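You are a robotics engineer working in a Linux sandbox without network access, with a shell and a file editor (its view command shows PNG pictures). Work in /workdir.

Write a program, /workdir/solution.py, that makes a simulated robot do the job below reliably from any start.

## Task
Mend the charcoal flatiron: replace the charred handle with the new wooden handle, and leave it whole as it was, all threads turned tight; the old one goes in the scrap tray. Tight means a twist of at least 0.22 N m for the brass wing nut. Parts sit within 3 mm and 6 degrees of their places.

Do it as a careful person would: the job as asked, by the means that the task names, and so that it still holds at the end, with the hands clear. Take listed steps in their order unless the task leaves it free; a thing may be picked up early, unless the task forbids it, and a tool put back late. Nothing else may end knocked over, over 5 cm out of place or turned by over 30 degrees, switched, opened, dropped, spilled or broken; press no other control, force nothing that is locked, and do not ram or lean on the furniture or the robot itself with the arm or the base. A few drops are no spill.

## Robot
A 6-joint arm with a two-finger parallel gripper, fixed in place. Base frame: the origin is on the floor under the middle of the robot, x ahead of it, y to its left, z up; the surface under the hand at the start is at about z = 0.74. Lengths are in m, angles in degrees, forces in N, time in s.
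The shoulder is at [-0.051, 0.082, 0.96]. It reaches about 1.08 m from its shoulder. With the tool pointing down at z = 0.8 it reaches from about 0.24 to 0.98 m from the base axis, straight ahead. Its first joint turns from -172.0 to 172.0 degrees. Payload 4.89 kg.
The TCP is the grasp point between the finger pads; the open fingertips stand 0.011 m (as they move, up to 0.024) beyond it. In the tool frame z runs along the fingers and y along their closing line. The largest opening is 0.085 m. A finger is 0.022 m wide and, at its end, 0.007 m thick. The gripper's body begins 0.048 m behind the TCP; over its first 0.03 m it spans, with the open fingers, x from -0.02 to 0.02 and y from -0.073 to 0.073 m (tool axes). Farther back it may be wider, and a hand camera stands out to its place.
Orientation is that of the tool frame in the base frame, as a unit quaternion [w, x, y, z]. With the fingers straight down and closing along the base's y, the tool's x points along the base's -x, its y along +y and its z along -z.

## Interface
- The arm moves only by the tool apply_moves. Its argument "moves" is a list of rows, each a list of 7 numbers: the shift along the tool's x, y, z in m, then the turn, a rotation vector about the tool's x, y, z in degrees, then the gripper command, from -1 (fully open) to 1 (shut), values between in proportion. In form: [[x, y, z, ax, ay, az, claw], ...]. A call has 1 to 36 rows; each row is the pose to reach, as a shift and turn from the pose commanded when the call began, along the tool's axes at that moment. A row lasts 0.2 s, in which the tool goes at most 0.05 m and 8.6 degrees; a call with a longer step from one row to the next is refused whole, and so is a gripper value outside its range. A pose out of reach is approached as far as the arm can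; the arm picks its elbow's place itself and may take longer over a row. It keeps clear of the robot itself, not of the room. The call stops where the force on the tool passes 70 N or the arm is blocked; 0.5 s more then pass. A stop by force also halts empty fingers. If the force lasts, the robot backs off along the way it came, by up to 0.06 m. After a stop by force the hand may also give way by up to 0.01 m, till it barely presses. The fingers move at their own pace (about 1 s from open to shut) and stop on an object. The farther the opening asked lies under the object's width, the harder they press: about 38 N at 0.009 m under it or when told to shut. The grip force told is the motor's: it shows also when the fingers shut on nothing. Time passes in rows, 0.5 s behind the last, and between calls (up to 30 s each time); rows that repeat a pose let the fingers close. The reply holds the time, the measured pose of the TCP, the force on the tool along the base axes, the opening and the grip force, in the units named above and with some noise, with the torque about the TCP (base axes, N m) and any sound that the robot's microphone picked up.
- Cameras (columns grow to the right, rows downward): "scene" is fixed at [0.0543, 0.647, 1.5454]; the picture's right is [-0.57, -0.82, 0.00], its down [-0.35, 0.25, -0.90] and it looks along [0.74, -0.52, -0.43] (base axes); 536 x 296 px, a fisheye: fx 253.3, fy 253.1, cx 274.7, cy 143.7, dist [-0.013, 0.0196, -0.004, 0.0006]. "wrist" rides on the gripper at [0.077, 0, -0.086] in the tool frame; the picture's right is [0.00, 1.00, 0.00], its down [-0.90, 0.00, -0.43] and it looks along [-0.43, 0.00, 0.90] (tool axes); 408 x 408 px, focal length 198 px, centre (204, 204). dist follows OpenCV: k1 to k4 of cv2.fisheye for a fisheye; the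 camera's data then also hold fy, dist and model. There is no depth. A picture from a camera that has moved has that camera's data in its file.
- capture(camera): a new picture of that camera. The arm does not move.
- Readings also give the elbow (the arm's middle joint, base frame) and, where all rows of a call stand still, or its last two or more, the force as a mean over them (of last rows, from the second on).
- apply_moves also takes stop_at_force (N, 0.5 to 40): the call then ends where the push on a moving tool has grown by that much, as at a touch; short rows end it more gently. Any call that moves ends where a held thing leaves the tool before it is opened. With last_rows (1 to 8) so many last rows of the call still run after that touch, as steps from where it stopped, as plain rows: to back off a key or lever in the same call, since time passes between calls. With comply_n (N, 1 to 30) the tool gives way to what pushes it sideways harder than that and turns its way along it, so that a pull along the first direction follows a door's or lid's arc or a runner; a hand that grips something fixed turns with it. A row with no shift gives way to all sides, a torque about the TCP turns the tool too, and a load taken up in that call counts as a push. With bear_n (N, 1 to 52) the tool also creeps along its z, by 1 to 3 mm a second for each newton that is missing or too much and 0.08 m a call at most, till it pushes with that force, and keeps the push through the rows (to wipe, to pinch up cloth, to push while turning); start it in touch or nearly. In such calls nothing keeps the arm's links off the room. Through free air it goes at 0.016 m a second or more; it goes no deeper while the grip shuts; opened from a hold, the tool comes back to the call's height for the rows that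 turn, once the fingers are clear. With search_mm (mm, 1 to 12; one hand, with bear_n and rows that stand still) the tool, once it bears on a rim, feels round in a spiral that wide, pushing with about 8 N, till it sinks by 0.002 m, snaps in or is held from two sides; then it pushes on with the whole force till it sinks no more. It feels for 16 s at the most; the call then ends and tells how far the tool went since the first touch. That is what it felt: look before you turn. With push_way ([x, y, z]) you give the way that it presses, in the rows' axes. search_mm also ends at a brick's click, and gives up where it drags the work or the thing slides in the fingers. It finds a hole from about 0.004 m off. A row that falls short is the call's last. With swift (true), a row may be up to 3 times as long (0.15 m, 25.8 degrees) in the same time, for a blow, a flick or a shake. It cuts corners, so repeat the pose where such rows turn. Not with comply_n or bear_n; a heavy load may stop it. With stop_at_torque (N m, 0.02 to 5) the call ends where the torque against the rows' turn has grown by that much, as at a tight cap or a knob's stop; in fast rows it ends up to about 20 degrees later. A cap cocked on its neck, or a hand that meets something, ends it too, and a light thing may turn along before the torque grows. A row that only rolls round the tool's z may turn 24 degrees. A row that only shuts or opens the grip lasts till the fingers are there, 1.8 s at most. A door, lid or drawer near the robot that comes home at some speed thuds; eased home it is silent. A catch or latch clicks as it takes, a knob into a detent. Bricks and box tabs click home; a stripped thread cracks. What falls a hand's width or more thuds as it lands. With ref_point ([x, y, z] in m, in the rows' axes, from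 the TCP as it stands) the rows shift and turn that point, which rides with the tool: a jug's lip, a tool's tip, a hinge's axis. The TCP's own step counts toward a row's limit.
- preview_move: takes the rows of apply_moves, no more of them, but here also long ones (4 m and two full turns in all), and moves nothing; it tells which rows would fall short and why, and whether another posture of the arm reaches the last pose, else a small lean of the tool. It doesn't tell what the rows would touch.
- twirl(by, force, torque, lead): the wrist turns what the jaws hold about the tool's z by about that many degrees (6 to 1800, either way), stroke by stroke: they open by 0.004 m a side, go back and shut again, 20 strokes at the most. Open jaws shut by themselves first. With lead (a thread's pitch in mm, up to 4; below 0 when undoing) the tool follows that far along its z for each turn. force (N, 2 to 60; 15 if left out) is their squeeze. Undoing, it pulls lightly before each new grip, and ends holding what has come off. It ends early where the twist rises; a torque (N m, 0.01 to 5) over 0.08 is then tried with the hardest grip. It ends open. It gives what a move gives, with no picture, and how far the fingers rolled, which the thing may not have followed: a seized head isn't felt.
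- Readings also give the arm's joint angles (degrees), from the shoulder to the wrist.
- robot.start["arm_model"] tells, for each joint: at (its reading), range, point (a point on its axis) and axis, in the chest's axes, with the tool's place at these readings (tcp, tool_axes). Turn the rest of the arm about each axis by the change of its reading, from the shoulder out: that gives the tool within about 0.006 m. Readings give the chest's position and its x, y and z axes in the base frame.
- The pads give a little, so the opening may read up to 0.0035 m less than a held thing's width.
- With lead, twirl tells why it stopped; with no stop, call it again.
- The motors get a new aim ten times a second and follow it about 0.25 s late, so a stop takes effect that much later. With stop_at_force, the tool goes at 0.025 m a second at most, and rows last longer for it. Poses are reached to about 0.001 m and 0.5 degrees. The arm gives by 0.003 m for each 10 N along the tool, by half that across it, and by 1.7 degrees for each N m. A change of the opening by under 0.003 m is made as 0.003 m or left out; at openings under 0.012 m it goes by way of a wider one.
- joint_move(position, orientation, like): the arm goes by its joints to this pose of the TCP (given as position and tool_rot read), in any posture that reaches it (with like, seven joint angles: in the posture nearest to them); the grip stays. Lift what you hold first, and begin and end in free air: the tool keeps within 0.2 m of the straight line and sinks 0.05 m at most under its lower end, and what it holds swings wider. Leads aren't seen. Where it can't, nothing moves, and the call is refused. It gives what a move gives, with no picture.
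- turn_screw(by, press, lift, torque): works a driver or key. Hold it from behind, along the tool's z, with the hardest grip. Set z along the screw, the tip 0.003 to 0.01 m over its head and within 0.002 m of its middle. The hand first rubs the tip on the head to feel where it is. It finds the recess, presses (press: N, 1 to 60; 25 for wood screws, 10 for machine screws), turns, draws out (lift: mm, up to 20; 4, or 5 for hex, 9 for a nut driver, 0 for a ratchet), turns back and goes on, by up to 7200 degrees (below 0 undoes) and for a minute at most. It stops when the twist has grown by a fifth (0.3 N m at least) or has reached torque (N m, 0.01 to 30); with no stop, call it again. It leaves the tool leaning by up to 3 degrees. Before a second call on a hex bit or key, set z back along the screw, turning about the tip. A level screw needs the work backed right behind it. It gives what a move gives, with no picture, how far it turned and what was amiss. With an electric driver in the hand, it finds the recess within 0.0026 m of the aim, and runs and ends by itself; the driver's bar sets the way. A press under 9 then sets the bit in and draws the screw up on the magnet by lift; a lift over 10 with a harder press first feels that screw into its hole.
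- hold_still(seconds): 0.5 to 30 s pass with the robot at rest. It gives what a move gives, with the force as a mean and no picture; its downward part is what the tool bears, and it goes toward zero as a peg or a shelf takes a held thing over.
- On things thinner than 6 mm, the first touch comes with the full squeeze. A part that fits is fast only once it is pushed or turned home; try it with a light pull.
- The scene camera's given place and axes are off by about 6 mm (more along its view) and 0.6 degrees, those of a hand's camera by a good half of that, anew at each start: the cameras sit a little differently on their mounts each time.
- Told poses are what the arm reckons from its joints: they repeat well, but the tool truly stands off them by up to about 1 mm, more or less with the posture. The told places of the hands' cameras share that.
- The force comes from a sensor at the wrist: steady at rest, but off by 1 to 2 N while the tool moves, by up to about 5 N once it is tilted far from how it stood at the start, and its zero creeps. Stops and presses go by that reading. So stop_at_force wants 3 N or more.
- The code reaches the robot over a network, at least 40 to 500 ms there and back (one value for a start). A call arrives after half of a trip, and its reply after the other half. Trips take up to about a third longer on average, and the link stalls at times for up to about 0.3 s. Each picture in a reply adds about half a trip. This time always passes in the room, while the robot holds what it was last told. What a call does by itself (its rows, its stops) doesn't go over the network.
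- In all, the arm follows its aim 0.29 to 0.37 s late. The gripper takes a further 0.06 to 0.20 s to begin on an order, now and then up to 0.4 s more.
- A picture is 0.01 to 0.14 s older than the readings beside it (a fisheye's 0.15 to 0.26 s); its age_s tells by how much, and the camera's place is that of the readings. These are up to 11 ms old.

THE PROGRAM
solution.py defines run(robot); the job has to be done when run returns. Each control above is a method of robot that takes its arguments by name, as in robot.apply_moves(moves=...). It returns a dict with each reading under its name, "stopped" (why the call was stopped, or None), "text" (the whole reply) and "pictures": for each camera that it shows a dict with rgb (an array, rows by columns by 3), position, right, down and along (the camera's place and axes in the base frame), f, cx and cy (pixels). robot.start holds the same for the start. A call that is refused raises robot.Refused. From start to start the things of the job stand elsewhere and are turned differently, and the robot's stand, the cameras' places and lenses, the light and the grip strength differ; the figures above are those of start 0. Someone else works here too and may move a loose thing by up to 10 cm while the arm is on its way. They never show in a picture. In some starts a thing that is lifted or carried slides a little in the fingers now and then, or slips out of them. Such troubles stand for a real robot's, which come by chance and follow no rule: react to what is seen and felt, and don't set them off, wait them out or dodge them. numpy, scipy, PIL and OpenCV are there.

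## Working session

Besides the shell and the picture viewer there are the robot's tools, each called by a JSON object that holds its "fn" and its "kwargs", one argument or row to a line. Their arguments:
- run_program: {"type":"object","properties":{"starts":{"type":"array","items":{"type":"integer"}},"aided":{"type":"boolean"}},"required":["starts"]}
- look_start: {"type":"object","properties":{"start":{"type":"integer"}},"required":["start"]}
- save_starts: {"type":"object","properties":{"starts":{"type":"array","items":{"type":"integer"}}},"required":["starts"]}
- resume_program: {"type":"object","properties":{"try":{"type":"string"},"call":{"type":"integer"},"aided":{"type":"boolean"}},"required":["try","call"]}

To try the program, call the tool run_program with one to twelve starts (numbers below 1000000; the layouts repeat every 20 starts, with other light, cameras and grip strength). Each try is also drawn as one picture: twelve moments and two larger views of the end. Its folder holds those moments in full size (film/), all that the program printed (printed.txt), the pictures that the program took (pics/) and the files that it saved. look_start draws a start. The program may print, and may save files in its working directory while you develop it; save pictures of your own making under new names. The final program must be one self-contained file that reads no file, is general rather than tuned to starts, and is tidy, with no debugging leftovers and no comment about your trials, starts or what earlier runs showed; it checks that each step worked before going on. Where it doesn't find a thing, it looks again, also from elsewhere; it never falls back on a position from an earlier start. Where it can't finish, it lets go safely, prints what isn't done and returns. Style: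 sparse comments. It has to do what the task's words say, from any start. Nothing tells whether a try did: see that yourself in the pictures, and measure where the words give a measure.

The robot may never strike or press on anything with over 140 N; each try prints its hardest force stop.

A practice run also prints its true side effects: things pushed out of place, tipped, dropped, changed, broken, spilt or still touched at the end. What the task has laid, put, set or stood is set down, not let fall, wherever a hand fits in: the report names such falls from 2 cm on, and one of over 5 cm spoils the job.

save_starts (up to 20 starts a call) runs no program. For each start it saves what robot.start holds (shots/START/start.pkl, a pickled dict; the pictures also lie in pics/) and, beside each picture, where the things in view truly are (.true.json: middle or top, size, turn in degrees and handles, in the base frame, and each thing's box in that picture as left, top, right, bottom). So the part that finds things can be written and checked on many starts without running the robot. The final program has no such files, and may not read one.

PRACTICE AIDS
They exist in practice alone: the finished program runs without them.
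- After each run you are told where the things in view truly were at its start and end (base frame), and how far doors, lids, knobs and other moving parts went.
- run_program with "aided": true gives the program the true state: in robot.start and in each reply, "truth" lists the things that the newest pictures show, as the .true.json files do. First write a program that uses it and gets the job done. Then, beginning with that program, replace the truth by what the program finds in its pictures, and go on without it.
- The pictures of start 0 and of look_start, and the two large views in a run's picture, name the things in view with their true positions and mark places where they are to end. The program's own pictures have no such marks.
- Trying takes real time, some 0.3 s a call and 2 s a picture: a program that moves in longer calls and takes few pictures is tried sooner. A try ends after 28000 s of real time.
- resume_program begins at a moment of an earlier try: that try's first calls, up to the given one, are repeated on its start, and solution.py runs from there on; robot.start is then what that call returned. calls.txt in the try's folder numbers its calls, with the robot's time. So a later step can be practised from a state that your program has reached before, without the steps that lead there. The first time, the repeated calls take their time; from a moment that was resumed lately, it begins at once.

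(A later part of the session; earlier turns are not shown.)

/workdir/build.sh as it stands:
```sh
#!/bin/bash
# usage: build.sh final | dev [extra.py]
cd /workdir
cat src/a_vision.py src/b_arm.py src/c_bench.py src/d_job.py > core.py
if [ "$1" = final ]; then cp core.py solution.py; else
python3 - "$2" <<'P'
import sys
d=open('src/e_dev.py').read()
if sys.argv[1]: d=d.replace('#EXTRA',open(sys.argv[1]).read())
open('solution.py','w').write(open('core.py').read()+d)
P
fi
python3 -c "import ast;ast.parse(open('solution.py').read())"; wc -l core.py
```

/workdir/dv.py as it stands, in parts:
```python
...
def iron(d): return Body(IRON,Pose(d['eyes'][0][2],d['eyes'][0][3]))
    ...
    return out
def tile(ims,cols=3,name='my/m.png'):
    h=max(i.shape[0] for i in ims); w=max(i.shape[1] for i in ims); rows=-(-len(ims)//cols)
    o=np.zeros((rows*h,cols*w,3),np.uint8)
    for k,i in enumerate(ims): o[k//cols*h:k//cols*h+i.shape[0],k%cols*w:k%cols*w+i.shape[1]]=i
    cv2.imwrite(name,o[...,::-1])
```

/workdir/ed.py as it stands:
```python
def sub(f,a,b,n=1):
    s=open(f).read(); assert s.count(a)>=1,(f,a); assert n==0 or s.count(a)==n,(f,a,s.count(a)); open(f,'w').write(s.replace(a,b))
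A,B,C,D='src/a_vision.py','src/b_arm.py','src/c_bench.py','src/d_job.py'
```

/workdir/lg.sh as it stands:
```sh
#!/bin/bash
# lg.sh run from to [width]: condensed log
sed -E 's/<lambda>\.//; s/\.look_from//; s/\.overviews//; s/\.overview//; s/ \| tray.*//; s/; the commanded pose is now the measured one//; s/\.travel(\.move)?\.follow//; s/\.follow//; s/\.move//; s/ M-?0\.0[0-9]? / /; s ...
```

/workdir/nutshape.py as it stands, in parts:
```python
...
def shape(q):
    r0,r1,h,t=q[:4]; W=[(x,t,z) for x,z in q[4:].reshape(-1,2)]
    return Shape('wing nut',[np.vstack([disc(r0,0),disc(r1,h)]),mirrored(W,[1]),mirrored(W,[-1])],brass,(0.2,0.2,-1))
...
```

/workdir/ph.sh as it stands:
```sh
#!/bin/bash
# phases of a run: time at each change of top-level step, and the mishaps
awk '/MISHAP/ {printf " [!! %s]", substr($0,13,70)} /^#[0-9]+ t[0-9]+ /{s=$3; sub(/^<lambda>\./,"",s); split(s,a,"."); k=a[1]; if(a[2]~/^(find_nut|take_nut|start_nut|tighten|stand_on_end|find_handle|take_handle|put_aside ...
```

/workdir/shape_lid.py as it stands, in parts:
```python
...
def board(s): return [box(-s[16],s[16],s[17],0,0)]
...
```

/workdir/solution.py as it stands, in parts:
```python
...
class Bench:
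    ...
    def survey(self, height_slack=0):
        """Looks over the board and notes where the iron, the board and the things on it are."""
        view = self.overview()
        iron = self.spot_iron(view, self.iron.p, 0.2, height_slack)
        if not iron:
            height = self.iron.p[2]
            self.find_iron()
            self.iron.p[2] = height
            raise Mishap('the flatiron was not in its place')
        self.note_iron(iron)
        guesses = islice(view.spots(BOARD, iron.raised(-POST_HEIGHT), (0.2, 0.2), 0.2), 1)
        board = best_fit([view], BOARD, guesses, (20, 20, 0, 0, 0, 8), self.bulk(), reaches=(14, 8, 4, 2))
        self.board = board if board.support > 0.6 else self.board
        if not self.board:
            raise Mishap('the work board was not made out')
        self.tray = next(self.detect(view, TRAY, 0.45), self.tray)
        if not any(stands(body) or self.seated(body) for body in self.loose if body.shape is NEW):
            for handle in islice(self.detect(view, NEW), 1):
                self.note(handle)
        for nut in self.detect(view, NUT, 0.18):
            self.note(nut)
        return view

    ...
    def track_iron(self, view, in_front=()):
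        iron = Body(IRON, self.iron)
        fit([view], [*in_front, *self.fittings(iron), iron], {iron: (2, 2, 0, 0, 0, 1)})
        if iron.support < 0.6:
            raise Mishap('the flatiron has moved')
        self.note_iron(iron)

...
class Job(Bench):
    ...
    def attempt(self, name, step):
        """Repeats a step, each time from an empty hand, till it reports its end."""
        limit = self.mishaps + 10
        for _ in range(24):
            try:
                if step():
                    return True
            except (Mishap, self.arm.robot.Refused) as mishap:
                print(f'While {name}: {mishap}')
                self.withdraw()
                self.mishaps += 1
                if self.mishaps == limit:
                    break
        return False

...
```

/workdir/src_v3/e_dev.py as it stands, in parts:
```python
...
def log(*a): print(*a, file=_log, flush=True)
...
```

{"fn": "run_program", "kwargs": {
  "starts": [105,110,111,112,113,114,115,116,117,118,119,120]
}}

```text
start 105: the program ran to its end; ended at 810 s after 338 calls; force stops 0; side effects: none; picture: runs/028_start105/film.png
truly, at the start (base frame, m): new wooden handle middle [0.069, 0.74, 0.762], turned -135.0 degrees; brass wing nut middle [0.258, 0.755, 0.897], turned 0.0 degrees; brass wing nut middle [0.394, 0.755, 0.897], turned 0.0 degrees; charred handle middle [0.326, 0.755, 0.882], turned 0.0 degrees; scrap top [0.555, 0.75, 0.756], turned 0.0 degrees; charcoal flatiron middle [0.313, 0.755, 0.823], turned 0.0 degrees; teal work board middle [0.32, 0.745, 0.746], turned 0.0 degrees
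truly, at the end (base frame, m): new wooden handle middle [0.327, 0.755, 0.882], turned 180.0 degrees; brass wing nut middle [0.395, 0.754, 0.897], turned -7.0 degrees; brass wing nut middle [0.259, 0.755, 0.897], turned 4.0 degrees; charred handle middle [0.558, 0.752, 0.766], turned 90.0 degrees; scrap top [0.555, 0.75, 0.756], turned 0.0 degrees; charcoal flatiron middle [0.314, 0.755, 0.823], turned 0.0 degrees; teal work board middle [0.32, 0.745, 0.746], turned 0.0 degrees; scrap tray middle [0.555, 0.75, 0.764], turned 0.0 degrees
The flatiron is mended.
t 809.3

start 110: the program ran to its end; ended at 972 s after 439 calls; force stops 0; side effects: none; picture: runs/028_start110/film.png
truly, at the start (base frame, m): new wooden handle middle [0.156, 0.701, 0.762], turned -55.0 degrees; brass wing nut middle [0.358, 0.655, 0.897], turned 0.0 degrees; brass wing nut middle [0.494, 0.655, 0.897], turned 0.0 degrees; charred handle middle [0.426, 0.655, 0.882], turned 0.0 degrees; scrap top [0.655, 0.65, 0.756], turned 0.0 degrees; charcoal flatiron middle [0.413, 0.655, 0.823], turned 0.0 degrees; teal work board middle [0.42, 0.645, 0.746], turned 0.0 degrees
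truly, at the end (base frame, m): new wooden handle middle [0.427, 0.655, 0.882], turned 0.0 degrees; brass wing nut middle [0.495, 0.655, 0.897], turned -178.0 degrees; brass wing nut middle [0.359, 0.655, 0.897], turned 3.0 degrees; charred handle middle [0.657, 0.649, 0.766], turned -90.0 degrees; scrap top [0.655, 0.65, 0.756], turned 0.0 degrees; charcoal flatiron middle [0.413, 0.655, 0.823], turned 0.0 degrees; teal work board middle [0.42, 0.645, 0.746], turned 0.0 degrees; scrap tray middle [0.655, 0.65, 0.764], turned 0.0 degrees
While taking a wing nut off: stopped in row 9: the held thing left the tool; the commanded pose is now the measured one
While putting the charred handle in the tray: stopped in row 8: the held thing left the tool; the commanded pose is now the measured one
The flatiron is mended.
t 971.5

start 111: the program ran to its end; ended at 1023 s after 461 calls; force stops 0; side effects: none; picture: runs/028_start111/film.png
truly, at the start (base frame, m): new wooden handle middle [0.012, 0.747, 0.762], turned 50.0 degrees; brass wing nut middle [0.208, 0.705, 0.897], turned 0.0 degrees; brass wing nut middle [0.344, 0.705, 0.897], turned 0.0 degrees; charred handle middle [0.276, 0.705, 0.882], turned 0.0 degrees; scrap top [0.505, 0.7, 0.756], turned 0.0 degrees
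truly, at the end (base frame, m): new wooden handle middle [0.277, 0.706, 0.882], turned 0.0 degrees; brass wing nut middle [0.209, 0.705, 0.897], turned 4.0 degrees; brass wing nut middle [0.345, 0.705, 0.897], turned 3.0 degrees; charred handle middle [0.507, 0.701, 0.766], turned -90.0 degrees; scrap top [0.505, 0.7, 0.756], turned 0.0 degrees; charcoal flatiron middle [0.263, 0.705, 0.823], turned 0.0 degrees; teal work board middle [0.27, 0.695, 0.746], turned 0.0 degrees; scrap tray middle [0.505, 0.7, 0.764], turned 0.0 degrees
While fitting the new handle: the new handle has moved
While screwing a wing nut on tight: stopped in row 9: the held thing left the tool; the commanded pose is now the measured one
While screwing a wing nut on tight: stopped in row 7: the held thing left the tool; the commanded pose is now the measured one
The flatiron is mended.
t 1023.0

start 112: the program ran to its end; ended at 1091 s after 435 calls; force stops 0; side effects: none; picture: runs/028_start112/film.png
truly, at the start (base frame, m): new wooden handle middle [0.189, 0.608, 0.762], turned -44.0 degrees; brass wing nut middle [0.408, 0.655, 0.897], turned 0.0 degrees; charred handle middle [0.476, 0.655, 0.882], turned 0.0 degrees; scrap top [0.705, 0.65, 0.756], turned 0.0 degrees
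truly, at the end (base frame, m): new wooden handle middle [0.477, 0.656, 0.882], turned 0.0 degrees; brass wing nut middle [0.409, 0.655, 0.897], turned -57.0 degrees; brass wing nut middle [0.545, 0.656, 0.897], turned -6.0 degrees; charred handle middle [0.707, 0.65, 0.766], turned -90.0 degrees; scrap top [0.705, 0.65, 0.756], turned 0.0 degrees; charcoal flatiron middle [0.463, 0.655, 0.823], turned 0.0 degrees; teal work board middle [0.47, 0.645, 0.746], turned 0.0 degrees; scrap tray middle [0.705, 0.65, 0.764], turned 0.0 degrees
While putting the charred handle in the tray: stopped in row 7: the held thing left the tool; the commanded pose is now the measured one
While fitting the new handle: stopped in row 7: the held thing left the tool; the commanded pose is now the measured one
The flatiron is mended.
t 1090.4

start 113: the program ran to its end; ended at 820 s after 368 calls; force stops 0; side effects: none; picture: runs/028_start113/film.png
truly, at the start (base frame, m): new wooden handle middle [0.098, 0.683, 0.762], turned 28.0 degrees; brass wing nut middle [0.308, 0.655, 0.897], turned 0.0 degrees; brass wing nut middle [0.444, 0.655, 0.897], turned 0.0 degrees; charred handle middle [0.376, 0.655, 0.882], turned 0.0 degrees; scrap top [0.605, 0.65, 0.756], turned 0.0 degrees
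truly, at the end (base frame, m): new wooden handle middle [0.377, 0.655, 0.882], turned 0.0 degrees; brass wing nut middle [0.309, 0.655, 0.897], turned 3.0 degrees; brass wing nut middle [0.445, 0.655, 0.897], turned -176.0 degrees; charred handle middle [0.605, 0.651, 0.766], turned -90.0 degrees; scrap top [0.605, 0.65, 0.756], turned 0.0 degrees; charcoal flatiron middle [0.363, 0.655, 0.823], turned 0.0 degrees; teal work board middle [0.37, 0.645, 0.746], turned 0.0 degrees; scrap tray middle [0.605, 0.65, 0.764], turned 0.0 degrees
While screwing a wing nut on tight: the fingers missed the wing nut
The flatiron is mended.
t 819.9

start 114: the program ran to its end; ended at 831 s after 352 calls; force stops 0; side effects: none; picture: runs/028_start114/film.png
truly, at the start (base frame, m): new wooden handle middle [0.103, 0.769, 0.762], turned 12.0 degrees; brass wing nut middle [0.308, 0.705, 0.897], turned 0.0 degrees; brass wing nut middle [0.444, 0.705, 0.897], turned 0.0 degrees; charred handle middle [0.376, 0.705, 0.882], turned 0.0 degrees; scrap top [0.605, 0.7, 0.756], turned 0.0 degrees
truly, at the end (base frame, m): new wooden handle middle [0.377, 0.705, 0.882], turned 0.0 degrees; brass wing nut middle [0.309, 0.705, 0.897], turned 4.0 degrees; brass wing nut middle [0.445, 0.705, 0.897], turned 2.0 degrees; charred handle middle [0.608, 0.7, 0.766], turned -90.0 degrees; scrap top [0.605, 0.7, 0.756], turned 0.0 degrees; charcoal flatiron middle [0.363, 0.705, 0.823], turned 0.0 degrees; teal work board middle [0.37, 0.695, 0.746], turned 0.0 degrees; scrap tray middle [0.605, 0.7, 0.764], turned 0.0 degrees
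While fitting the new handle: stopped in row 7: the held thing left the tool; the commanded pose is now the measured one
The flatiron is mended.
t 831.0

start 115: the program ran to its end; ended at 888 s after 341 calls; force stops 0; side effects: none; picture: runs/028_start115/film.png
truly, at the start (base frame, m): new wooden handle middle [0.601, 0.046, 0.762], turned 112.0 degrees; brass wing nut middle [0.645, 0.208, 0.897], turned 90.0 degrees; brass wing nut middle [0.645, 0.344, 0.897], turned 90.0 degrees; charred handle middle [0.645, 0.276, 0.882], turned 90.0 degrees; scrap top [0.65, 0.505, 0.756], turned 90.0 degrees
truly, at the end (base frame, m): new wooden handle middle [0.646, 0.277, 0.882], turned 90.0 degrees; brass wing nut middle [0.645, 0.209, 0.897], turned 92.0 degrees; brass wing nut middle [0.646, 0.345, 0.897], turned 92.0 degrees; charred handle middle [0.649, 0.509, 0.766], turned -180.0 degrees; scrap top [0.65, 0.505, 0.756], turned 90.0 degrees; charcoal flatiron middle [0.645, 0.263, 0.823], turned 90.0 degrees; teal work board middle [0.655, 0.27, 0.746], turned 90.0 degrees; scrap tray middle [0.65, 0.505, 0.764], turned 90.0 degrees
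The flatiron is mended.
t 887.6

start 116: the program ran to its end; ended at 880 s after 338 calls; force stops 0; side effects: none; picture: runs/028_start116/film.png
truly, at the start (base frame, m): new wooden handle middle [0.687, 0.066, 0.762], turned 115.0 degrees; brass wing nut middle [0.645, 0.308, 0.897], turned 90.0 degrees; brass wing nut middle [0.645, 0.444, 0.897], turned 90.0 degrees; charred handle middle [0.645, 0.376, 0.882], turned 90.0 degrees; scrap top [0.65, 0.605, 0.756], turned 90.0 degrees
truly, at the end (base frame, m): new wooden handle middle [0.645, 0.377, 0.882], turned 90.0 degrees; brass wing nut middle [0.645, 0.445, 0.897], turned -87.0 degrees; brass wing nut middle [0.645, 0.309, 0.897], turned 71.0 degrees; charred handle middle [0.65, 0.605, 0.766], turned 180.0 degrees; scrap top [0.65, 0.605, 0.756], turned 90.0 degrees; charcoal flatiron middle [0.645, 0.363, 0.823], turned 90.0 degrees; teal work board middle [0.655, 0.37, 0.746], turned 90.0 degrees; scrap tray middle [0.65, 0.605, 0.764], turned 90.0 degrees
The flatiron is mended.
t 878.9

start 117: the program ran to its end; ended at 827 s after 334 calls; force stops 0; side effects: none; picture: runs/028_start117/film.png
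truly, at the start (base frame, m): new wooden handle middle [0.037, 0.662, 0.762], turned 102.0 degrees; brass wing nut middle [0.208, 0.705, 0.897], turned 0.0 degrees; brass wing nut middle [0.344, 0.705, 0.897], turned 0.0 degrees; charred handle middle [0.276, 0.705, 0.882], turned 0.0 degrees; scrap top [0.505, 0.7, 0.756], turned 0.0 degrees
truly, at the end (base frame, m): new wooden handle middle [0.277, 0.705, 0.882], turned 0.0 degrees; brass wing nut middle [0.208, 0.705, 0.897], turned 3.0 degrees; brass wing nut middle [0.344, 0.705, 0.897], turned 4.0 degrees; charred handle middle [0.507, 0.7, 0.766], turned -90.0 degrees; scrap top [0.505, 0.7, 0.756], turned 0.0 degrees; charcoal flatiron middle [0.263, 0.705, 0.823], turned 0.0 degrees; teal work board middle [0.27, 0.695, 0.746], turned 0.0 degrees; scrap tray middle [0.505, 0.7, 0.764], turned 0.0 degrees
The flatiron is mended.
t 826.1

start 118: the program ran to its end; ended at 860 s after 338 calls; force stops 0; side effects: none; picture: runs/028_start118/film.png
truly, at the start (base frame, m): new wooden handle middle [0.212, 0.681, 0.762], turned 124.0 degrees; brass wing nut middle [0.544, 0.705, 0.897], turned 0.0 degrees; charred handle middle [0.476, 0.705, 0.882], turned 0.0 degrees; scrap top [0.705, 0.7, 0.756], turned 0.0 degrees
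truly, at the end (base frame, m): new wooden handle middle [0.477, 0.705, 0.882], turned -180.0 degrees; brass wing nut middle [0.409, 0.705, 0.897], turned 3.0 degrees; brass wing nut middle [0.545, 0.705, 0.897], turned 4.0 degrees; charred handle middle [0.708, 0.699, 0.766], turned 90.0 degrees; scrap top [0.705, 0.7, 0.756], turned 0.0 degrees; charcoal flatiron middle [0.463, 0.705, 0.823], turned 0.0 degrees; teal work board middle [0.47, 0.695, 0.746], turned 0.0 degrees; scrap tray middle [0.705, 0.7, 0.764], turned 0.0 degrees
The flatiron is mended.
t 859.6

start 119: the program ran to its end; ended at 805 s after 352 calls; force stops 0; side effects: none; picture: runs/028_start119/film.png
truly, at the start (base frame, m): new wooden handle middle [0.108, 0.741, 0.762], turned -53.0 degrees; brass wing nut middle [0.308, 0.705, 0.897], turned 0.0 degrees; brass wing nut middle [0.444, 0.705, 0.897], turned 0.0 degrees; charred handle middle [0.376, 0.705, 0.882], turned 0.0 degrees; scrap top [0.605, 0.7, 0.756], turned 0.0 degrees
truly, at the end (base frame, m): new wooden handle middle [0.377, 0.705, 0.882], turned 0.0 degrees; brass wing nut middle [0.309, 0.705, 0.897], turned 2.0 degrees; brass wing nut middle [0.445, 0.705, 0.897], turned 2.0 degrees; charred handle middle [0.606, 0.699, 0.766], turned -90.0 degrees; scrap top [0.605, 0.7, 0.756], turned 0.0 degrees; charcoal flatiron middle [0.363, 0.705, 0.823], turned 0.0 degrees; teal work board middle [0.37, 0.695, 0.746], turned 0.0 degrees; scrap tray middle [0.605, 0.7, 0.764], turned 0.0 degrees
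While fitting the new handle: the new handle has moved
The flatiron is mended.
t 805.0

start 120: the program ran to its end; ended at 870 s after 338 calls; force stops 0; side effects: none; picture: runs/028_start120/film.png
truly, at the start (base frame, m): new wooden handle middle [0.13, 0.685, 0.762], turned 159.0 degrees; brass wing nut middle [0.358, 0.655, 0.897], turned 0.0 degrees; charred handle middle [0.426, 0.655, 0.882], turned 0.0 degrees; scrap top [0.655, 0.65, 0.756], turned 0.0 degrees
truly, at the end (base frame, m): new wooden handle middle [0.427, 0.655, 0.882], turned 180.0 degrees; brass wing nut middle [0.358, 0.655, 0.897], turned -14.0 degrees; brass wing nut middle [0.494, 0.655, 0.897], turned -14.0 degrees; charred handle middle [0.656, 0.65, 0.766], turned -90.0 degrees; scrap top [0.655, 0.65, 0.756], turned 0.0 degrees; charcoal flatiron middle [0.413, 0.655, 0.823], turned 0.0 degrees; teal work board middle [0.42, 0.645, 0.746], turned 0.0 degrees; scrap tray middle [0.655, 0.65, 0.764], turned 0.0 degrees
The flatiron is mended.
t 869.3
```

```bash
cd /workdir; cat > t_tight.py <<'E'
import re,glob,sys
for f in sorted(sum((glob.glob(f'runs/{r}*/log.txt') for r in sys.argv[1:]),[])):
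    L=[l for l in open(f).read().split('\n') if re.match(r'#\d+ t',l)]; out=[]
    for k,l in enumerate(L[:-1]):
        if 'tighten.roll' in l and 'tighten' not in L[k+1]:
            seq=[re.search(r' y(\S+) .* M(\S+)',m).groups() for m in L[k-3:k+1]]
            out.append(' '.join(f'{float(y):.0f}:{m}' for y,m in seq))
    print(f[5:-8],' | '.join(out))
E
python3 t_tight.py 026 027 028; ./ph.sh 028_start112;  ./lg.sh 028_start112 1 900 120 "start_nut.touch|start_nut p|held|tighten" | tail -48 | cut -c1-110
```

```text
026_start86 84:0.25 77:0.35 70:0.41 67:0.52 | 88:0.16 81:0.3 74:0.37 67:0.48
026_start87 -5:0.24 -12:0.33 -19:0.38 -23:0.52 | -2:0.22 -9:0.26 -16:0.41 -22:0.46
026_start88 85:0.23 78:0.3 71:0.41 67:0.56 | 85:0.28 78:0.32 72:0.37 67:0.42
026_start89 -6:0.18 -13:0.34 -20:0.45 -23:0.47 | -24:0.16 -26:0.19 -32:0.24 -39:0.38
026_start90 -3:0.16 -10:0.29 -17:0.4 -23:0.44 | -2:0.18 -9:0.24 -16:0.42 -23:0.43
026_start91 -4:0.21 -11:0.3 -18:0.4 -23:0.52 | -0:0.2 -7:0.28 -14:0.38 -21:0.52
026_start92 -5:0.23 -12:0.34 -19:0.42 -23:0.5 | -2:0.21 -9:0.29 -16:0.32 -23:0.5
026_start93 -4:0.22 -11:0.27 -18:0.45 -22:0.46 | -2:0.2 -9:0.3 -15:0.36 -22:0.47
026_start94 -4:0.22 -11:0.34 -18:0.45 -23:0.41 | -1:0.23 -8:0.29 -15:0.42 -22:0.51
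026_start95 88:0.23 80:0.32 74:0.36 67:0.42 | 86:0.22 80:0.31 73:0.33 66:0.5
026_start96 86:0.21 79:0.29 72:0.46 67:0.48 | 86:0.17 79:0.26 72:0.4 67:0.58
026_start97 -4:0.16 -10:0.34 -17:0.43 -23:0.51 | -2:0.2 -9:0.31 -16:0.38 -23:0.42
027_start100 -3:0.18 -10:0.3 -17:0.43 -22:0.46 | -2:0.15 -9:0.28 -16:0.36 -23:0.39
027_start101 -5:0.15 -11:0.32 -18:0.41 -23:0.39 | -5:0.27 -12:0.34 -19:0.39 -23:0.43
027_start102 -3:0.18 -10:0.25 -17:0.36 -23:0.44 | -7:0.26 -14:0.36 -20:0.43 -23:0.51
027_start103 38:-0.01 18:-0.03 -2:0.11 -21:0.51 | -1:0.17 -8:0.27 -15:0.39 -22:0.49
027_start104 -2:-0.05 -22:0.33 -24:0.3 -30:0.44 | -4:0.17 -11:0.33 -18:0.48 -23:0.56
027_start105 
027_start106 88:0.23 81:0.29 74:0.4 67:0.49 | 87:0.23 80:0.31 73:0.44 67:0.41
027_start107 -3:0.17 -10:0.24 -16:0.36 -23:0.46 | -0:0.15 -7:0.26 -14:0.37 -21:0.42
027_start108 88:0.23 82:0.33 75:0.41 68:0.55 | 87:0.28 80:0.33 73:0.41 67:0.47
027_start109 -5:0.17 -12:0.25 -18:0.37 -23:0.41 | -5:0.16 -12:0.32 -18:0.42 -23:0.43
027_start98 -4:0.23 -11:0.27 -17:0.38 -23:0.4 | -2:0.21 -9:0.27 -16:0.39 -22:0.43
027_start99 -1:0.23 -8:0.31 -15:0.45 -22:0.52 | -5:0.28 -12:0.36 -18:0.48 -23:0.59
028_start105 -20:0.27 -23:0.28 -25:0.35 -32:0.43 | -1:0.13 -8:0.28 -15:0.37 -22:0.48
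028_start110 -4:0.18 -11:0.29 -18:0.34 -23:0.48 | -3:0.19 -10:0.29 -16:0.38 -23:0.43
028_start111 -3:0.22 -10:0.2 -17:0.36 -23:0.42 | -1:0.17 -8:0.25 -14:0.37 -22:0.42
028_start112 15:0.1 -5:0.0 -24:0.35 -31:0.43 | -48:0.04 -68:0.29 -75:0.35 -82:0.39
028_start113 -0:0.18 -7:0.28 -14:0.4 -21:0.48 | -2:0.17 -8:0.28 -15:0.39 -22:0.45
028_start114 -3:0.17 -10:0.24 -16:0.37 -23:0.49 | -1:0.19 -8:0.17 -15:0.4 -22:0.38
028_start115 88:0.18 81:0.27 75:0.3 68:0.43 | 88:0.2 81:0.25 74:0.37 67:0.39
028_start116 89:0.19 82:0.27 75:0.37 69:0.43 | 66:0.29 60:0.32 53:0.33 46:0.5
028_start117 -2:0.12 -9:0.28 -16:0.36 -22:0.45 | -3:0.15 -9:0.21 -16:0.36 -23:0.38
028_start118 -1:0.19 -8:0.26 -15:0.41 -22:0.46 | -8:0.29 -14:0.38 -21:0.51 -23:0.5
028_start119 -4:0.22 -10:0.28 -17:0.36 -23:0.42 | -2:0.17 -9:0.22 -16:0.34 -23:0.42
028_start120 -6:-0.06 -25:0.27 -32:0.33 -39:0.43 | -23:0.27 -25:0.32 -32:0.29 -39:0.41
 5:find_iron 9:calibrate 52:RM 187:RM.put_aside 208:RM 336:RM.put_aside 356:OLD.find 378:OLD.take [!! OLD stopped in row 7: the held thing left the tool; the c] 391:withdraw 399:OLD.find 422:OLD.take 434:OLD 461:OLD.find 466:OLD 469:clear_lid 473:NEW.find 493:NEW.take 507:NEW [!! NEW stopped in row 7: the held thing left the tool; the com] 509:withdraw 516:NEW.find 536:NEW.stand_on_end 571:NEW.find 596:NEW.take 645:NEW.find 669:NEW.take 684:NEW 709:NEW.find 728:FIT 739:FIT.take 775:FIT.start 803:FIT 875:FIT.tighten 895:FIT 914:FIT.take 950:FIT.start 978:FIT 1050:FIT.tighten 1074:FIT 1081:OLD.find 1089:OLD
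155:#145 t389 take.lift p[480.9 654.7 929.3] y0.2 l15.2 j43 F[0. 0.4 -1.4] o0.0 g12 stopped in row 7: the held
156:!!!! MISHAP scrap_old_handle stopped in row 7: the held thing left the tool
183:#169 SHOT 23 scrap_old_handle.look_at_held.look
185: held [3.6 -0.1 29.6] [5.000e-01 -1.649e+02 1.000e-01]
227:#203 t507 fit_new_handle p[221.7 517.6 881.2] y148.1 l0.4 j-90 F[0.2 1.2 -0.4] o0.0 g20 stopped in row 7: 
228:!!!! MISHAP fit_new_handle stopped in row 7: the held thing left the tool
250:#224 SHOT 35 fit_new_handle.stand_on_end.look_at_held.look
252: held [-2.6 -0.1 9.5] [31. -0. 177.2]
283:#254 SHOT 40 fit_new_handle.take_handle.free_handle.look_at_held.look
285: held [-11.2 -0.4 27.4] [-165.9 -1.4 -69. ]
318:#286 SHOT 45 fit_new_handle.look_at_held.look
320: held [0.2 -0.1 26.8] [1.8e+02 1.0e-01 3.0e-01]
368:#328 t775 fit_nut.start_nut p[544.1 654.1 974.5] y117.8 l0.1 j-74 F[1. 0.4 -0.6] o35.5 g32
369:#329 t776 fit_nut.start_nut p[544.8 654.7 934.1] y117.8 l0.1 j-74 F[0.3 0.4 -0.1] o35.5 g33
370:#331 SHOT 55 fit_nut.start_nut.look_at_held.look
372: held [1.3 -0.2 26.9] [127.1 126.6 0.9]
374:#332 t780 fit_nut.start_nut p[544. 656.4 926.1] y118.3 l0.1 j-74 F[0.7 -0.1 0. ] o35.5 g33
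375:#333 t782 start_nut.touch p[544.1 656.7 922.9] y118.3 l0.1 j-74 F[0.8 1.5 0.4] o35.5 g32 stopped in row 8:
378:#336 t791 fit_nut.start_nut p[545.3 654.7 920.2] y-31.9 l0.2 j76 F[-1.7 -0.8 2.6] o35.5 g32
381:#339 t796 fit_nut.start_nut p[545.4 654.7 920.2] y-31.9 l0.3 j76 F[-1.1 -0.6 -1.7] o35.5 g33
394:#352 t876 tighten.let_go_and_look p[544.7 655.6 931.4] y-21.4 l0.3 j65 F[0.5 0.1 0.3] o47.7 g0
395:#354 SHOT 56 fit_nut.tighten.let_go_and_look.look
398:#355 t883 tighten.stroke p[544.9 655.8 913.3] y55.5 l0.4 j-12 F[0.5 0.2 0.2] o15.6 g38
399:#356 t886 tighten.roll p[545. 655.8 913.3] y35.5 l0.3 j9 F[0.5 0.7 0. ] o15.6 g38
400:#357 t887 tighten.roll p[545. 655.7 913.3] y15.4 l0.4 j29 F[0.7 -2. -2.1] M0.1 o15.6 g38
401:#358 t889 tighten.roll p[545.2 655.6 914.8] y-4.9 l0.3 j49 F[0.7 -2.7 -0.6] o14.4 g38
402:#359 t890 tighten.roll p[545.2 655.5 915. ] y-24.2 l0.4 j68 F[0.4 -2.4 0.5] M0.35 o14.4 g38
403:#360 t892 tighten.roll p[545.2 655.4 915. ] y-31.1 l0.2 j75 F[-0. -3.2 0.1] M0.43 o14.4 g38
434:#388 t950 fit_nut.start_nut p[408.2 655.5 974.9] y118.2 l0.3 j-66 F[-0.1 0.3 0.5] o35.5 g32
435:#389 t952 fit_nut.start_nut p[408.5 655.5 935.4] y118.2 l0.3 j-66 F[1.1 0.3 0.3] o35.5 g31
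436:#391 SHOT 64 fit_nut.start_nut.look_at_held.look
438: held [1.2 -0.2 27.2] [-126.6 126.9 -1.2]
440:#392 t955 fit_nut.start_nut p[408.1 656. 926.5] y118.2 l0.1 j-67 F[0.8 0.3 -0.2] o35.5 g31
441:#393 t957 start_nut.touch p[408.2 655.7 923.7] y118.2 l0.2 j-67 F[0.1 0.4 0.6] o35.5 g30 stopped in row 7:
444:#396 t966 fit_nut.start_nut p[408.8 654.9 922. ] y-31.6 l0.4 j83 F[-3. 0.9 2.4] o35.5 g31
447:#399 t970 fit_nut.start_nut p[408.9 654.9 921.9] y-31.6 l0.5 j83 F[-2.7 0.9 0.7] o35.5 g31
460:#412 t1051 tighten.let_go_and_look p[408.6 655.2 931.6] y-21.7 l0.5 j73 F[0. 1. -0.2] o47.7 g0
461:#414 SHOT 65 fit_nut.tighten.let_go_and_look.look
464:#415 t1058 tighten.stroke p[408.7 655.2 913.9] y58.7 l0.2 j-7 F[-0. 0.6 0.4] o15.6 g38
465:#416 t1059 tighten.roll p[408.6 655.2 913.9] y38.6 l0.1 j13 F[0.1 0.7 0.3] o15.6 g38
466:#417 t1061 tighten.roll p[408.6 655.3 913.8] y18.5 l0.1 j33 F[0.4 0.7 0.1] o15.6 g38
467:#418 t1062 tighten.roll p[408.6 655.3 913.8] y-1.4 l0.1 j53 F[0.3 0.7 0.2] o15.6 g38
468:#419 t1064 tighten.roll p[408.6 655.4 913.7] y-21.2 l0.1 j73 F[0.2 0.7 -0. ] o15.6 g38
469:#420 t1066 tighten.roll p[408.6 655.4 914. ] y-41.1 l0.1 j93 F[0.1 0.2 0.6] M0.12 o15.6 g38
470:#421 t1067 tighten.roll p[408.6 655.4 914.3] y-48.2 l0.1 j100 F[-0.2 0.5 0. ] o15.2 g38
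471:#422 t1069 tighten.roll p[408.4 655.5 914.7] y-68.0 l0.2 j120 F[-0.2 0.8 1.5] M0.29 o14.4 g38
472:#423 t1070 tighten.roll p[408.4 655.5 914.7] y-74.6 l0.1 j126 F[0. 0.6 2.9] M0.35 o14.4 g38
473:#424 t1072 tighten.roll p[408.5 655.5 914.7] y-81.7 l0.2 j133 F[0.7 0.4 2.9] M0.39 o14.4 g38
```

```bash
cd /workdir; cat > t_margin.py <<'E'
import re,glob,sys,collections,numpy as np
S=collections.defaultdict(list)
for f in sorted(sum((glob.glob(f'runs/{r}*/log.txt') for r in sys.argv[1:]),[])):
    run=f[5:-8]; tag=None; block=[]
    def flush():
        if tag and block:
            by=collections.defaultdict(list)
            for kind,s in block: by[kind].append(s)
            for kind,s in by.items(): S[(tag,kind)].append((max(s),run))
    for l in open(f):
        if l.startswith('#'):
            flush(); block=[]; tag=None
            m=re.match(r'#\d+ SHOT \d+ (\S+)',l)
            if m: tag=re.sub(r'<lambda>\.|\.look$|\.look_from|\.overviews|\.overview|\.look_at$','',m.group(1))
        else:
            m=re.match(r'\s+(fit|iron) (wing nut|new handle|charred handle|work board|flatiron) .*? s([\d.]+)',l)
            if m: block.append((m.group(2),float(m.group(3))))
for k,v in sorted(S.items()):
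    v.sort()
    if len(v)>=8 and not(k[1] in('flatiron','work board') and v[0][0]>0.85): print(f'{k[0][:58]:58} {k[1]:14} n{len(v):3} med {v[len(v)//2][0]:.2f} low',*[f'{s:.2f}({r[9:]})' for s,r in v[:4]],'max',v[-1][0])
E
python3 t_margin.py 026 027 028
```

```text
calibrate.survey                                           work board     n 36 med 0.96 low 0.66(93) 0.70(108) 0.71(99) 0.80(87) max 0.99
fit_new_handle.find_handle.examine_handle.look_at          new handle     n 78 med 0.92 low 0.71(99) 0.78(106) 0.78(108) 0.78(115) max 0.98
fit_new_handle.find_handle.survey                          new handle     n 78 med 0.88 low 0.42(114) 0.51(87) 0.51(104) 0.52(102) max 0.96
fit_new_handle.look_at_held                                flatiron       n 35 med 0.96 low 0.77(96) 0.77(103) 0.78(93) 0.78(94) max 0.97
fit_new_handle.look_at_held                                new handle     n 35 med 0.94 low 0.68(86) 0.82(108) 0.84(87) 0.88(101) max 0.97
fit_new_handle.take_handle.take                            new handle     n 41 med 0.97 low 0.00(111) 0.06(119) 0.75(99) 0.83(108) max 0.98
fit_nut.let_go_and_look                                    wing nut       n 70 med 0.57 low 0.42(88) 0.45(89) 0.46(92) 0.48(104) max 0.73
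fit_nut.look_at_stud                                       flatiron       n 94 med 0.78 low 0.72(103) 0.73(90) 0.73(93) 0.73(93) max 0.93
fit_nut.look_at_stud                                       wing nut       n 94 med 0.13 low 0.07(115) 0.08(99) 0.09(93) 0.09(97) max 0.2
fit_nut.start_nut.look_at_held                             flatiron       n 74 med 0.91 low 0.73(92) 0.73(99) 0.74(94) 0.74(100) max 0.94
fit_nut.start_nut.look_at_held                             wing nut       n 74 med 0.85 low 0.68(99) 0.74(99) 0.77(99) 0.77(115) max 0.91
fit_nut.take_nut.find_nut.examine_nut.look_at              wing nut       n 94 med 0.76 low 0.21(104) 0.36(93) 0.37(93) 0.37(93) max 0.85
fit_nut.take_nut.take                                      wing nut       n 81 med 0.77 low 0.42(93) 0.58(111) 0.60(96) 0.61(99) max 0.87
fit_nut.tighten.let_go_and_look                            flatiron       n 70 med 0.97 low 0.71(108) 0.72(86) 0.72(95) 0.72(96) max 0.98
fit_nut.tighten.let_go_and_look                            wing nut       n 70 med 0.75 low 0.46(93) 0.51(99) 0.56(102) 0.63(92) max 0.83
remove_nut.let_go_and_look                                 flatiron       n 72 med 0.92 low 0.67(108) 0.69(86) 0.71(101) 0.72(115) max 0.97
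remove_nut.let_go_and_look                                 wing nut       n 72 med 0.68 low 0.52(88) 0.53(115) 0.57(86) 0.57(101) max 0.75
remove_nut.look_at_held                                    wing nut       n 72 med 0.87 low 0.75(112) 0.78(92) 0.78(108) 0.79(86) max 0.92
remove_nut.look_at_stud                                    flatiron       n 75 med 0.81 low 0.73(90) 0.74(87) 0.74(93) 0.74(95) max 0.93
remove_nut.look_at_stud                                    wing nut       n 75 med 0.75 low 0.10(93) 0.11(96) 0.12(110) 0.55(88) max 0.86
scrap_old_handle.find_handle                               charred handle n 15 med 0.47 low 0.00(88) 0.00(88) 0.00(93) 0.00(93) max 0.95
scrap_old_handle.find_handle.examine_handle.look_at        charred handle n 87 med 0.91 low 0.32(110) 0.38(93) 0.43(93) 0.44(93) max 0.97
scrap_old_handle.find_handle.survey                        charred handle n124 med 0.96 low 0.55(93) 0.60(93) 0.63(110) 0.87(110) max 0.97
scrap_old_handle.look_at_held                              charred handle n 45 med 0.95 low 0.83(87) 0.83(107) 0.83(118) 0.84(104) max 0.98
scrap_old_handle.take_handle.take                          charred handle n 51 med 0.89 low 0.36(99) 0.76(105) 0.82(105) 0.82(98) max 0.98
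withdraw.look_at_held                                      charred handle n 11 med 0.85 low 0.82(105) 0.84(105) 0.84(105) 0.85(105) max 0.88
```

```bash
cd /workdir; cat > p5.py <<'E'
from ed import *
sub(C,"if iron.support < 0.6:","if iron.support < 0.5:")
sub(C,"self.board = board if board.support > 0.6 else self.board","self.board = board if board.support > (0.6 if self.board else 0.4) else self.board")
sub(D,"limit = self.mishaps + 10\n        for _ in range(24):","limit = self.mishaps + 14\n        for _ in range(30):")
E
python3 p5.py; ./build.sh final; awk 'length>120 {print FNR": "length}' solution.py; grep -n "#" solution.py | grep -v -- "-----" | cut -c1-170; grep -n "open(\|pickle\|truth\|print(" solution.py; python3 -m pyflakes solution.py 2>&1 | head; python3 - <<'E'
import re
s=open('/workdir/solution.py').read()
names=set(re.findall(r'def (\w+)',s))|set(re.findall(r'\b([A-Z][A-Z_]{2,})\b',s))
print('used once:',[n for n in names if len(re.findall(r'\b'+n+r'\b',s))<2])
E
tail -4 solution.py
```

```text
1423 core.py
174:# The iron's origin lies midway between the tops of its posts, x toward the nose; other things' lie at their foot.
204:CORE = np.array([0, 0, HANDLE_TOP / 2])  # the middle of a handle, and about that of a nut
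630:        self.held = None  # a body in the tool frame
1073:NUT_GRIP = 0.0285  # of the TCP above a nut's foot
1074:WING_LAG = 24  # degrees that the wings trail a grip on the hub
1075:START_ANGLE = 28  # a nut started with its wings at this angle ends tight with them along the handle
1161:        else:  # one that has fallen back on its stud jams unless it is first turned in
1099:                print('Not done:', '; '.join(name for name, _ in steps[k:]))
1101:        print('The flatiron is mended.')
1111:                print(f'While {name}: {mishap}')
python3.13: No module named pyflakes
used once: ['TCP', '__matmul__', 'RGB', 'BORDER_REPLICATE']


def run(robot):
    Job(robot).run()
```

{"fn": "run_program", "kwargs": {
  "starts": [121,122,123,124,125,126,127,128,129,130]
}}

```text
start 121: the program ran to its end; ended at 1045 s after 378 calls; force stops 0; side effects: none; picture: runs/029_start121/film.png
truly, at the start (base frame, m): new wooden handle middle [0.143, -0.736, 0.762], turned -45.0 degrees; brass wing nut middle [0.308, -0.645, 0.897], turned 0.0 degrees; brass wing nut middle [0.444, -0.645, 0.897], turned 0.0 degrees; charred handle middle [0.376, -0.645, 0.882], turned 0.0 degrees; scrap top [0.605, -0.65, 0.756], turned 0.0 degrees; charcoal flatiron middle [0.362, -0.645, 0.823], turned 0.0 degrees
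truly, at the end (base frame, m): new wooden handle middle [0.377, -0.646, 0.882], turned 0.0 degrees; brass wing nut middle [0.309, -0.645, 0.897], turned 128.0 degrees; brass wing nut middle [0.445, -0.645, 0.897], turned -177.0 degrees; charred handle middle [0.608, -0.651, 0.766], turned 90.0 degrees; scrap top [0.605, -0.65, 0.756], turned 0.0 degrees; charcoal flatiron middle [0.363, -0.645, 0.823], turned 0.0 degrees; teal work board middle [0.37, -0.655, 0.746], turned 0.0 degrees; scrap tray middle [0.605, -0.65, 0.764], turned 0.0 degrees
While putting the charred handle in the tray: stopped in row 7: the held thing left the tool; the commanded pose is now the measured one
While fitting the new handle: stopped in row 7: the held thing left the tool; the commanded pose is now the measured one
The flatiron is mended.

start 122: the program ran to its end; ended at 785 s after 337 calls; force stops 0; side effects: none; picture: runs/029_start122/film.png
truly, at the start (base frame, m): new wooden handle middle [0.099, 0.731, 0.762], turned -7.0 degrees; brass wing nut middle [0.308, 0.655, 0.897], turned 0.0 degrees; brass wing nut middle [0.444, 0.655, 0.897], turned 0.0 degrees; charred handle middle [0.376, 0.655, 0.882], turned 0.0 degrees; scrap top [0.605, 0.65, 0.756], turned 0.0 degrees; charcoal flatiron middle [0.362, 0.655, 0.823], turned 0.0 degrees
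truly, at the end (base frame, m): new wooden handle middle [0.377, 0.656, 0.882], turned 0.0 degrees; brass wing nut middle [0.308, 0.655, 0.897], turned 2.0 degrees; brass wing nut middle [0.444, 0.655, 0.897], turned 2.0 degrees; charred handle middle [0.609, 0.65, 0.766], turned -90.0 degrees; scrap top [0.605, 0.65, 0.756], turned 0.0 degrees; charcoal flatiron middle [0.363, 0.655, 0.823], turned 0.0 degrees; teal work board middle [0.37, 0.645, 0.746], turned 0.0 degrees; scrap tray middle [0.605, 0.65, 0.764], turned 0.0 degrees
The flatiron is mended.

start 123: the program ran to its end; ended at 1272 s after 537 calls; force stops 0; side effects: none; picture: runs/029_start123/film.png
truly, at the start (base frame, m): new wooden handle middle [0.118, 0.757, 0.762], turned -125.0 degrees; brass wing nut middle [0.308, 0.655, 0.897], turned 0.0 degrees; brass wing nut middle [0.444, 0.655, 0.897], turned 0.0 degrees; charred handle middle [0.376, 0.655, 0.882], turned 0.0 degrees; scrap top [0.605, 0.65, 0.756], turned 0.0 degrees; charcoal flatiron middle [0.363, 0.655, 0.823], turned 0.0 degrees
truly, at the end (base frame, m): new wooden handle middle [0.377, 0.655, 0.882], turned -180.0 degrees; brass wing nut middle [0.308, 0.655, 0.897], turned 3.0 degrees; brass wing nut middle [0.444, 0.655, 0.897], turned 3.0 degrees; charred handle middle [0.605, 0.649, 0.766], turned -90.0 degrees; scrap top [0.605, 0.65, 0.756], turned 0.0 degrees; charcoal flatiron middle [0.363, 0.655, 0.823], turned 0.0 degrees; teal work board middle [0.37, 0.645, 0.746], turned 0.0 degrees; scrap tray middle [0.605, 0.65, 0.764], turned 0.0 degrees
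While screwing a wing nut on tight: stopped in row 5: the held thing left the tool; the commanded pose is now the measured one
While screwing a wing nut on tight: stopped in row 9: the held thing left the tool; the commanded pose is now the measured one
While screwing a wing nut on tight: the held thing slipped out
While screwing a wing nut on tight: stopped in row 8: the held thing left the tool; the commanded pose is now the measured one
The flatiron is mended.

start 124: the program ran to its end; ended at 786 s after 341 calls; force stops 0; side effects: none; picture: runs/029_start124/film.png
truly, at the start (base frame, m): new wooden handle middle [0.145, 0.592, 0.762], turned 1.0 degrees; brass wing nut middle [0.358, 0.655, 0.897], turned 0.0 degrees; brass wing nut middle [0.494, 0.655, 0.897], turned 0.0 degrees; charred handle middle [0.426, 0.655, 0.882], turned 0.0 degrees; scrap top [0.655, 0.65, 0.756], turned 0.0 degrees
truly, at the end (base frame, m): new wooden handle middle [0.427, 0.655, 0.882], turned 0.0 degrees; brass wing nut middle [0.359, 0.655, 0.897], turned 2.0 degrees; brass wing nut middle [0.495, 0.655, 0.897], turned 3.0 degrees; charred handle middle [0.657, 0.649, 0.766], turned -90.0 degrees; scrap top [0.655, 0.65, 0.756], turned 0.0 degrees; charcoal flatiron middle [0.413, 0.655, 0.823], turned 0.0 degrees; teal work board middle [0.42, 0.645, 0.746], turned 0.0 degrees; scrap tray middle [0.655, 0.65, 0.764], turned 0.0 degrees
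The flatiron is mended.

start 125: the program ran to its end; ended at 775 s after 336 calls; force stops 0; side effects: none; picture: runs/029_start125/film.png
truly, at the start (base frame, m): new wooden handle middle [0.069, 0.74, 0.762], turned -135.0 degrees; brass wing nut middle [0.258, 0.755, 0.897], turned 0.0 degrees; brass wing nut middle [0.394, 0.755, 0.897], turned 0.0 degrees; charred handle middle [0.326, 0.755, 0.882], turned 0.0 degrees; scrap top [0.555, 0.75, 0.756], turned 0.0 degrees
truly, at the end (base frame, m): new wooden handle middle [0.327, 0.756, 0.882], turned -180.0 degrees; brass wing nut middle [0.395, 0.756, 0.897], turned 2.0 degrees; brass wing nut middle [0.259, 0.755, 0.897], turned 3.0 degrees; charred handle middle [0.558, 0.749, 0.766], turned 90.0 degrees; scrap top [0.555, 0.75, 0.756], turned 0.0 degrees; charcoal flatiron middle [0.313, 0.756, 0.823], turned 0.0 degrees; teal work board middle [0.32, 0.745, 0.746], turned 0.0 degrees; scrap tray middle [0.555, 0.75, 0.764], turned 0.0 degrees
The flatiron is mended.

start 126: the program ran to its end; ended at 1257 s after 596 calls; force stops 0; side effects: none; picture: runs/029_start126/film.png
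truly, at the start (base frame, m): new wooden handle middle [0.688, 0.116, 0.762], turned 36.0 degrees; brass wing nut middle [0.645, 0.308, 0.897], turned 90.0 degrees; brass wing nut middle [0.645, 0.444, 0.897], turned 90.0 degrees; charred handle middle [0.645, 0.376, 0.882], turned 90.0 degrees; scrap top [0.65, 0.605, 0.756], turned 90.0 degrees; charcoal flatiron middle [0.645, 0.362, 0.823], turned 90.0 degrees; teal work board middle [0.655, 0.37, 0.746], turned 90.0 degrees
truly, at the end (base frame, m): new wooden handle middle [0.646, 0.377, 0.882], turned 90.0 degrees; brass wing nut middle [0.646, 0.445, 0.897], turned 92.0 degrees; brass wing nut middle [0.646, 0.309, 0.897], turned -88.0 degrees; charred handle middle [0.651, 0.608, 0.766], turned 180.0 degrees; scrap top [0.65, 0.606, 0.756], turned 90.0 degrees; charcoal flatiron middle [0.646, 0.363, 0.823], turned 90.0 degrees; teal work board middle [0.655, 0.37, 0.746], turned 90.0 degrees; scrap tray middle [0.65, 0.606, 0.764], turned 90.0 degrees
While putting the charred handle in the tray: stopped in row 8: the held thing left the tool; the commanded pose is now the measured one
While putting the charred handle in the tray: the charred handle is not in sight
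The flatiron is mended.

start 127: the program ran to its end; ended at 761 s after 333 calls; force stops 0; side effects: none; picture: runs/029_start127/film.png
truly, at the start (base frame, m): new wooden handle middle [0.297, 0.609, 0.762], turned 76.0 degrees; brass wing nut middle [0.408, 0.705, 0.897], turned 0.0 degrees; brass wing nut middle [0.544, 0.705, 0.897], turned 0.0 degrees; charred handle middle [0.476, 0.705, 0.882], turned 0.0 degrees; scrap top [0.705, 0.7, 0.756], turned 0.0 degrees
truly, at the end (base frame, m): new wooden handle middle [0.477, 0.705, 0.882], turned 0.0 degrees; brass wing nut middle [0.545, 0.705, 0.897], turned -8.0 degrees; brass wing nut middle [0.409, 0.705, 0.897], turned 2.0 degrees; charred handle middle [0.705, 0.703, 0.766], turned 90.0 degrees; scrap top [0.705, 0.7, 0.756], turned 0.0 degrees; charcoal flatiron middle [0.463, 0.705, 0.823], turned 0.0 degrees; teal work board middle [0.47, 0.695, 0.746], turned 0.0 degrees; scrap tray middle [0.705, 0.7, 0.764], turned 0.0 degrees
The flatiron is mended.

start 128: the program ran to its end; ended at 819 s after 334 calls; force stops 0; side effects: none; picture: runs/029_start128/film.png
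truly, at the start (base frame, m): new wooden handle middle [0.597, 0.046, 0.762], turned 40.0 degrees; brass wing nut middle [0.645, 0.308, 0.897], turned 90.0 degrees; brass wing nut middle [0.645, 0.444, 0.897], turned 90.0 degrees; charred handle middle [0.645, 0.376, 0.882], turned 90.0 degrees; scrap top [0.65, 0.605, 0.756], turned 90.0 degrees; charcoal flatiron middle [0.645, 0.362, 0.823], turned 90.0 degrees; teal work board middle [0.655, 0.37, 0.746], turned 90.0 degrees
truly, at the end (base frame, m): new wooden handle middle [0.645, 0.377, 0.882], turned 90.0 degrees; brass wing nut middle [0.645, 0.445, 0.897], turned -88.0 degrees; brass wing nut middle [0.645, 0.309, 0.897], turned -88.0 degrees; charred handle middle [0.65, 0.607, 0.766], turned -179.0 degrees; scrap top [0.65, 0.605, 0.756], turned 90.0 degrees; charcoal flatiron middle [0.645, 0.363, 0.823], turned 90.0 degrees; teal work board middle [0.655, 0.37, 0.746], turned 90.0 degrees; scrap tray middle [0.65, 0.605, 0.764], turned 90.0 degrees
The flatiron is mended.

start 129: the program ran to its end; ended at 749 s after 332 calls; force stops 0; side effects: none; picture: runs/029_start129/film.png
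truly, at the start (base frame, m): new wooden handle middle [0.03, 0.737, 0.762], turned 137.0 degrees; brass wing nut middle [0.258, 0.705, 0.897], turned 0.0 degrees; brass wing nut middle [0.394, 0.705, 0.897], turned 0.0 degrees; charred handle middle [0.326, 0.705, 0.882], turned 0.0 degrees; scrap top [0.555, 0.7, 0.756], turned 0.0 degrees
truly, at the end (base frame, m): new wooden handle middle [0.327, 0.706, 0.882], turned -180.0 degrees; brass wing nut middle [0.258, 0.705, 0.897], turned 2.0 degrees; brass wing nut middle [0.394, 0.705, 0.897], turned 3.0 degrees; charred handle middle [0.557, 0.7, 0.766], turned -90.0 degrees; scrap top [0.555, 0.7, 0.756], turned 0.0 degrees; charcoal flatiron middle [0.313, 0.705, 0.823], turned 0.0 degrees; teal work board middle [0.32, 0.695, 0.746], turned 0.0 degrees; scrap tray middle [0.555, 0.7, 0.764], turned 0.0 degrees
The flatiron is mended.

start 130: the program ran to its end; ended at 807 s after 334 calls; force stops 0; side effects: none; picture: runs/029_start130/film.png
truly, at the start (base frame, m): new wooden handle middle [0.156, 0.701, 0.762], turned -55.0 degrees; brass wing nut middle [0.358, 0.655, 0.897], turned 0.0 degrees; brass wing nut middle [0.494, 0.655, 0.897], turned 0.0 degrees; charred handle middle [0.426, 0.655, 0.882], turned 0.0 degrees; scrap top [0.655, 0.65, 0.756], turned 0.0 degrees
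truly, at the end (base frame, m): new wooden handle middle [0.426, 0.655, 0.882], turned 0.0 degrees; brass wing nut middle [0.358, 0.655, 0.897], turned -7.0 degrees; brass wing nut middle [0.494, 0.655, 0.897], turned -6.0 degrees; charred handle middle [0.654, 0.649, 0.766], turned -90.0 degrees; scrap top [0.655, 0.65, 0.756], turned 0.0 degrees; charcoal flatiron middle [0.413, 0.655, 0.823], turned 0.0 degrees; teal work board middle [0.42, 0.645, 0.746], turned 0.0 degrees; scrap tray middle [0.655, 0.65, 0.764], turned 0.0 degrees
The flatiron is mended.
```

```bash
cd /workdir; cmp solution.py runs/029_start126/solution.py && echo same; ls runs/029_start126; sed -n '1,4p;$p' runs/029_start126/calls.txt | cut -c1-260; cat > t_v.py <<'E'
import cv2,numpy as np
ims=[]
for s in range(121,131):
    im=cv2.imread(f'runs/029_start{s}/film.png'); h,w=im.shape[:2]
    c=im[h-400:h-130,760:1160].copy(); cv2.putText(c,str(s),(5,20),0,.7,(0,0,255),2); ims.append(c)
ims+= [np.zeros_like(ims[0])]*2
cv2.imwrite('my/m.png',np.vstack([np.hstack(ims[k:k+4]) for k in (0,4,8)]))
E
python3 t_v.py
```

```text
same
calls.txt
film
film.png
pics
printed.txt
solution.py
1 1.1 s hold_still
2 1.2 s capture
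3 3.3 s apply_moves
4 4.4 s hold_still
596 1256.9 s capture
```

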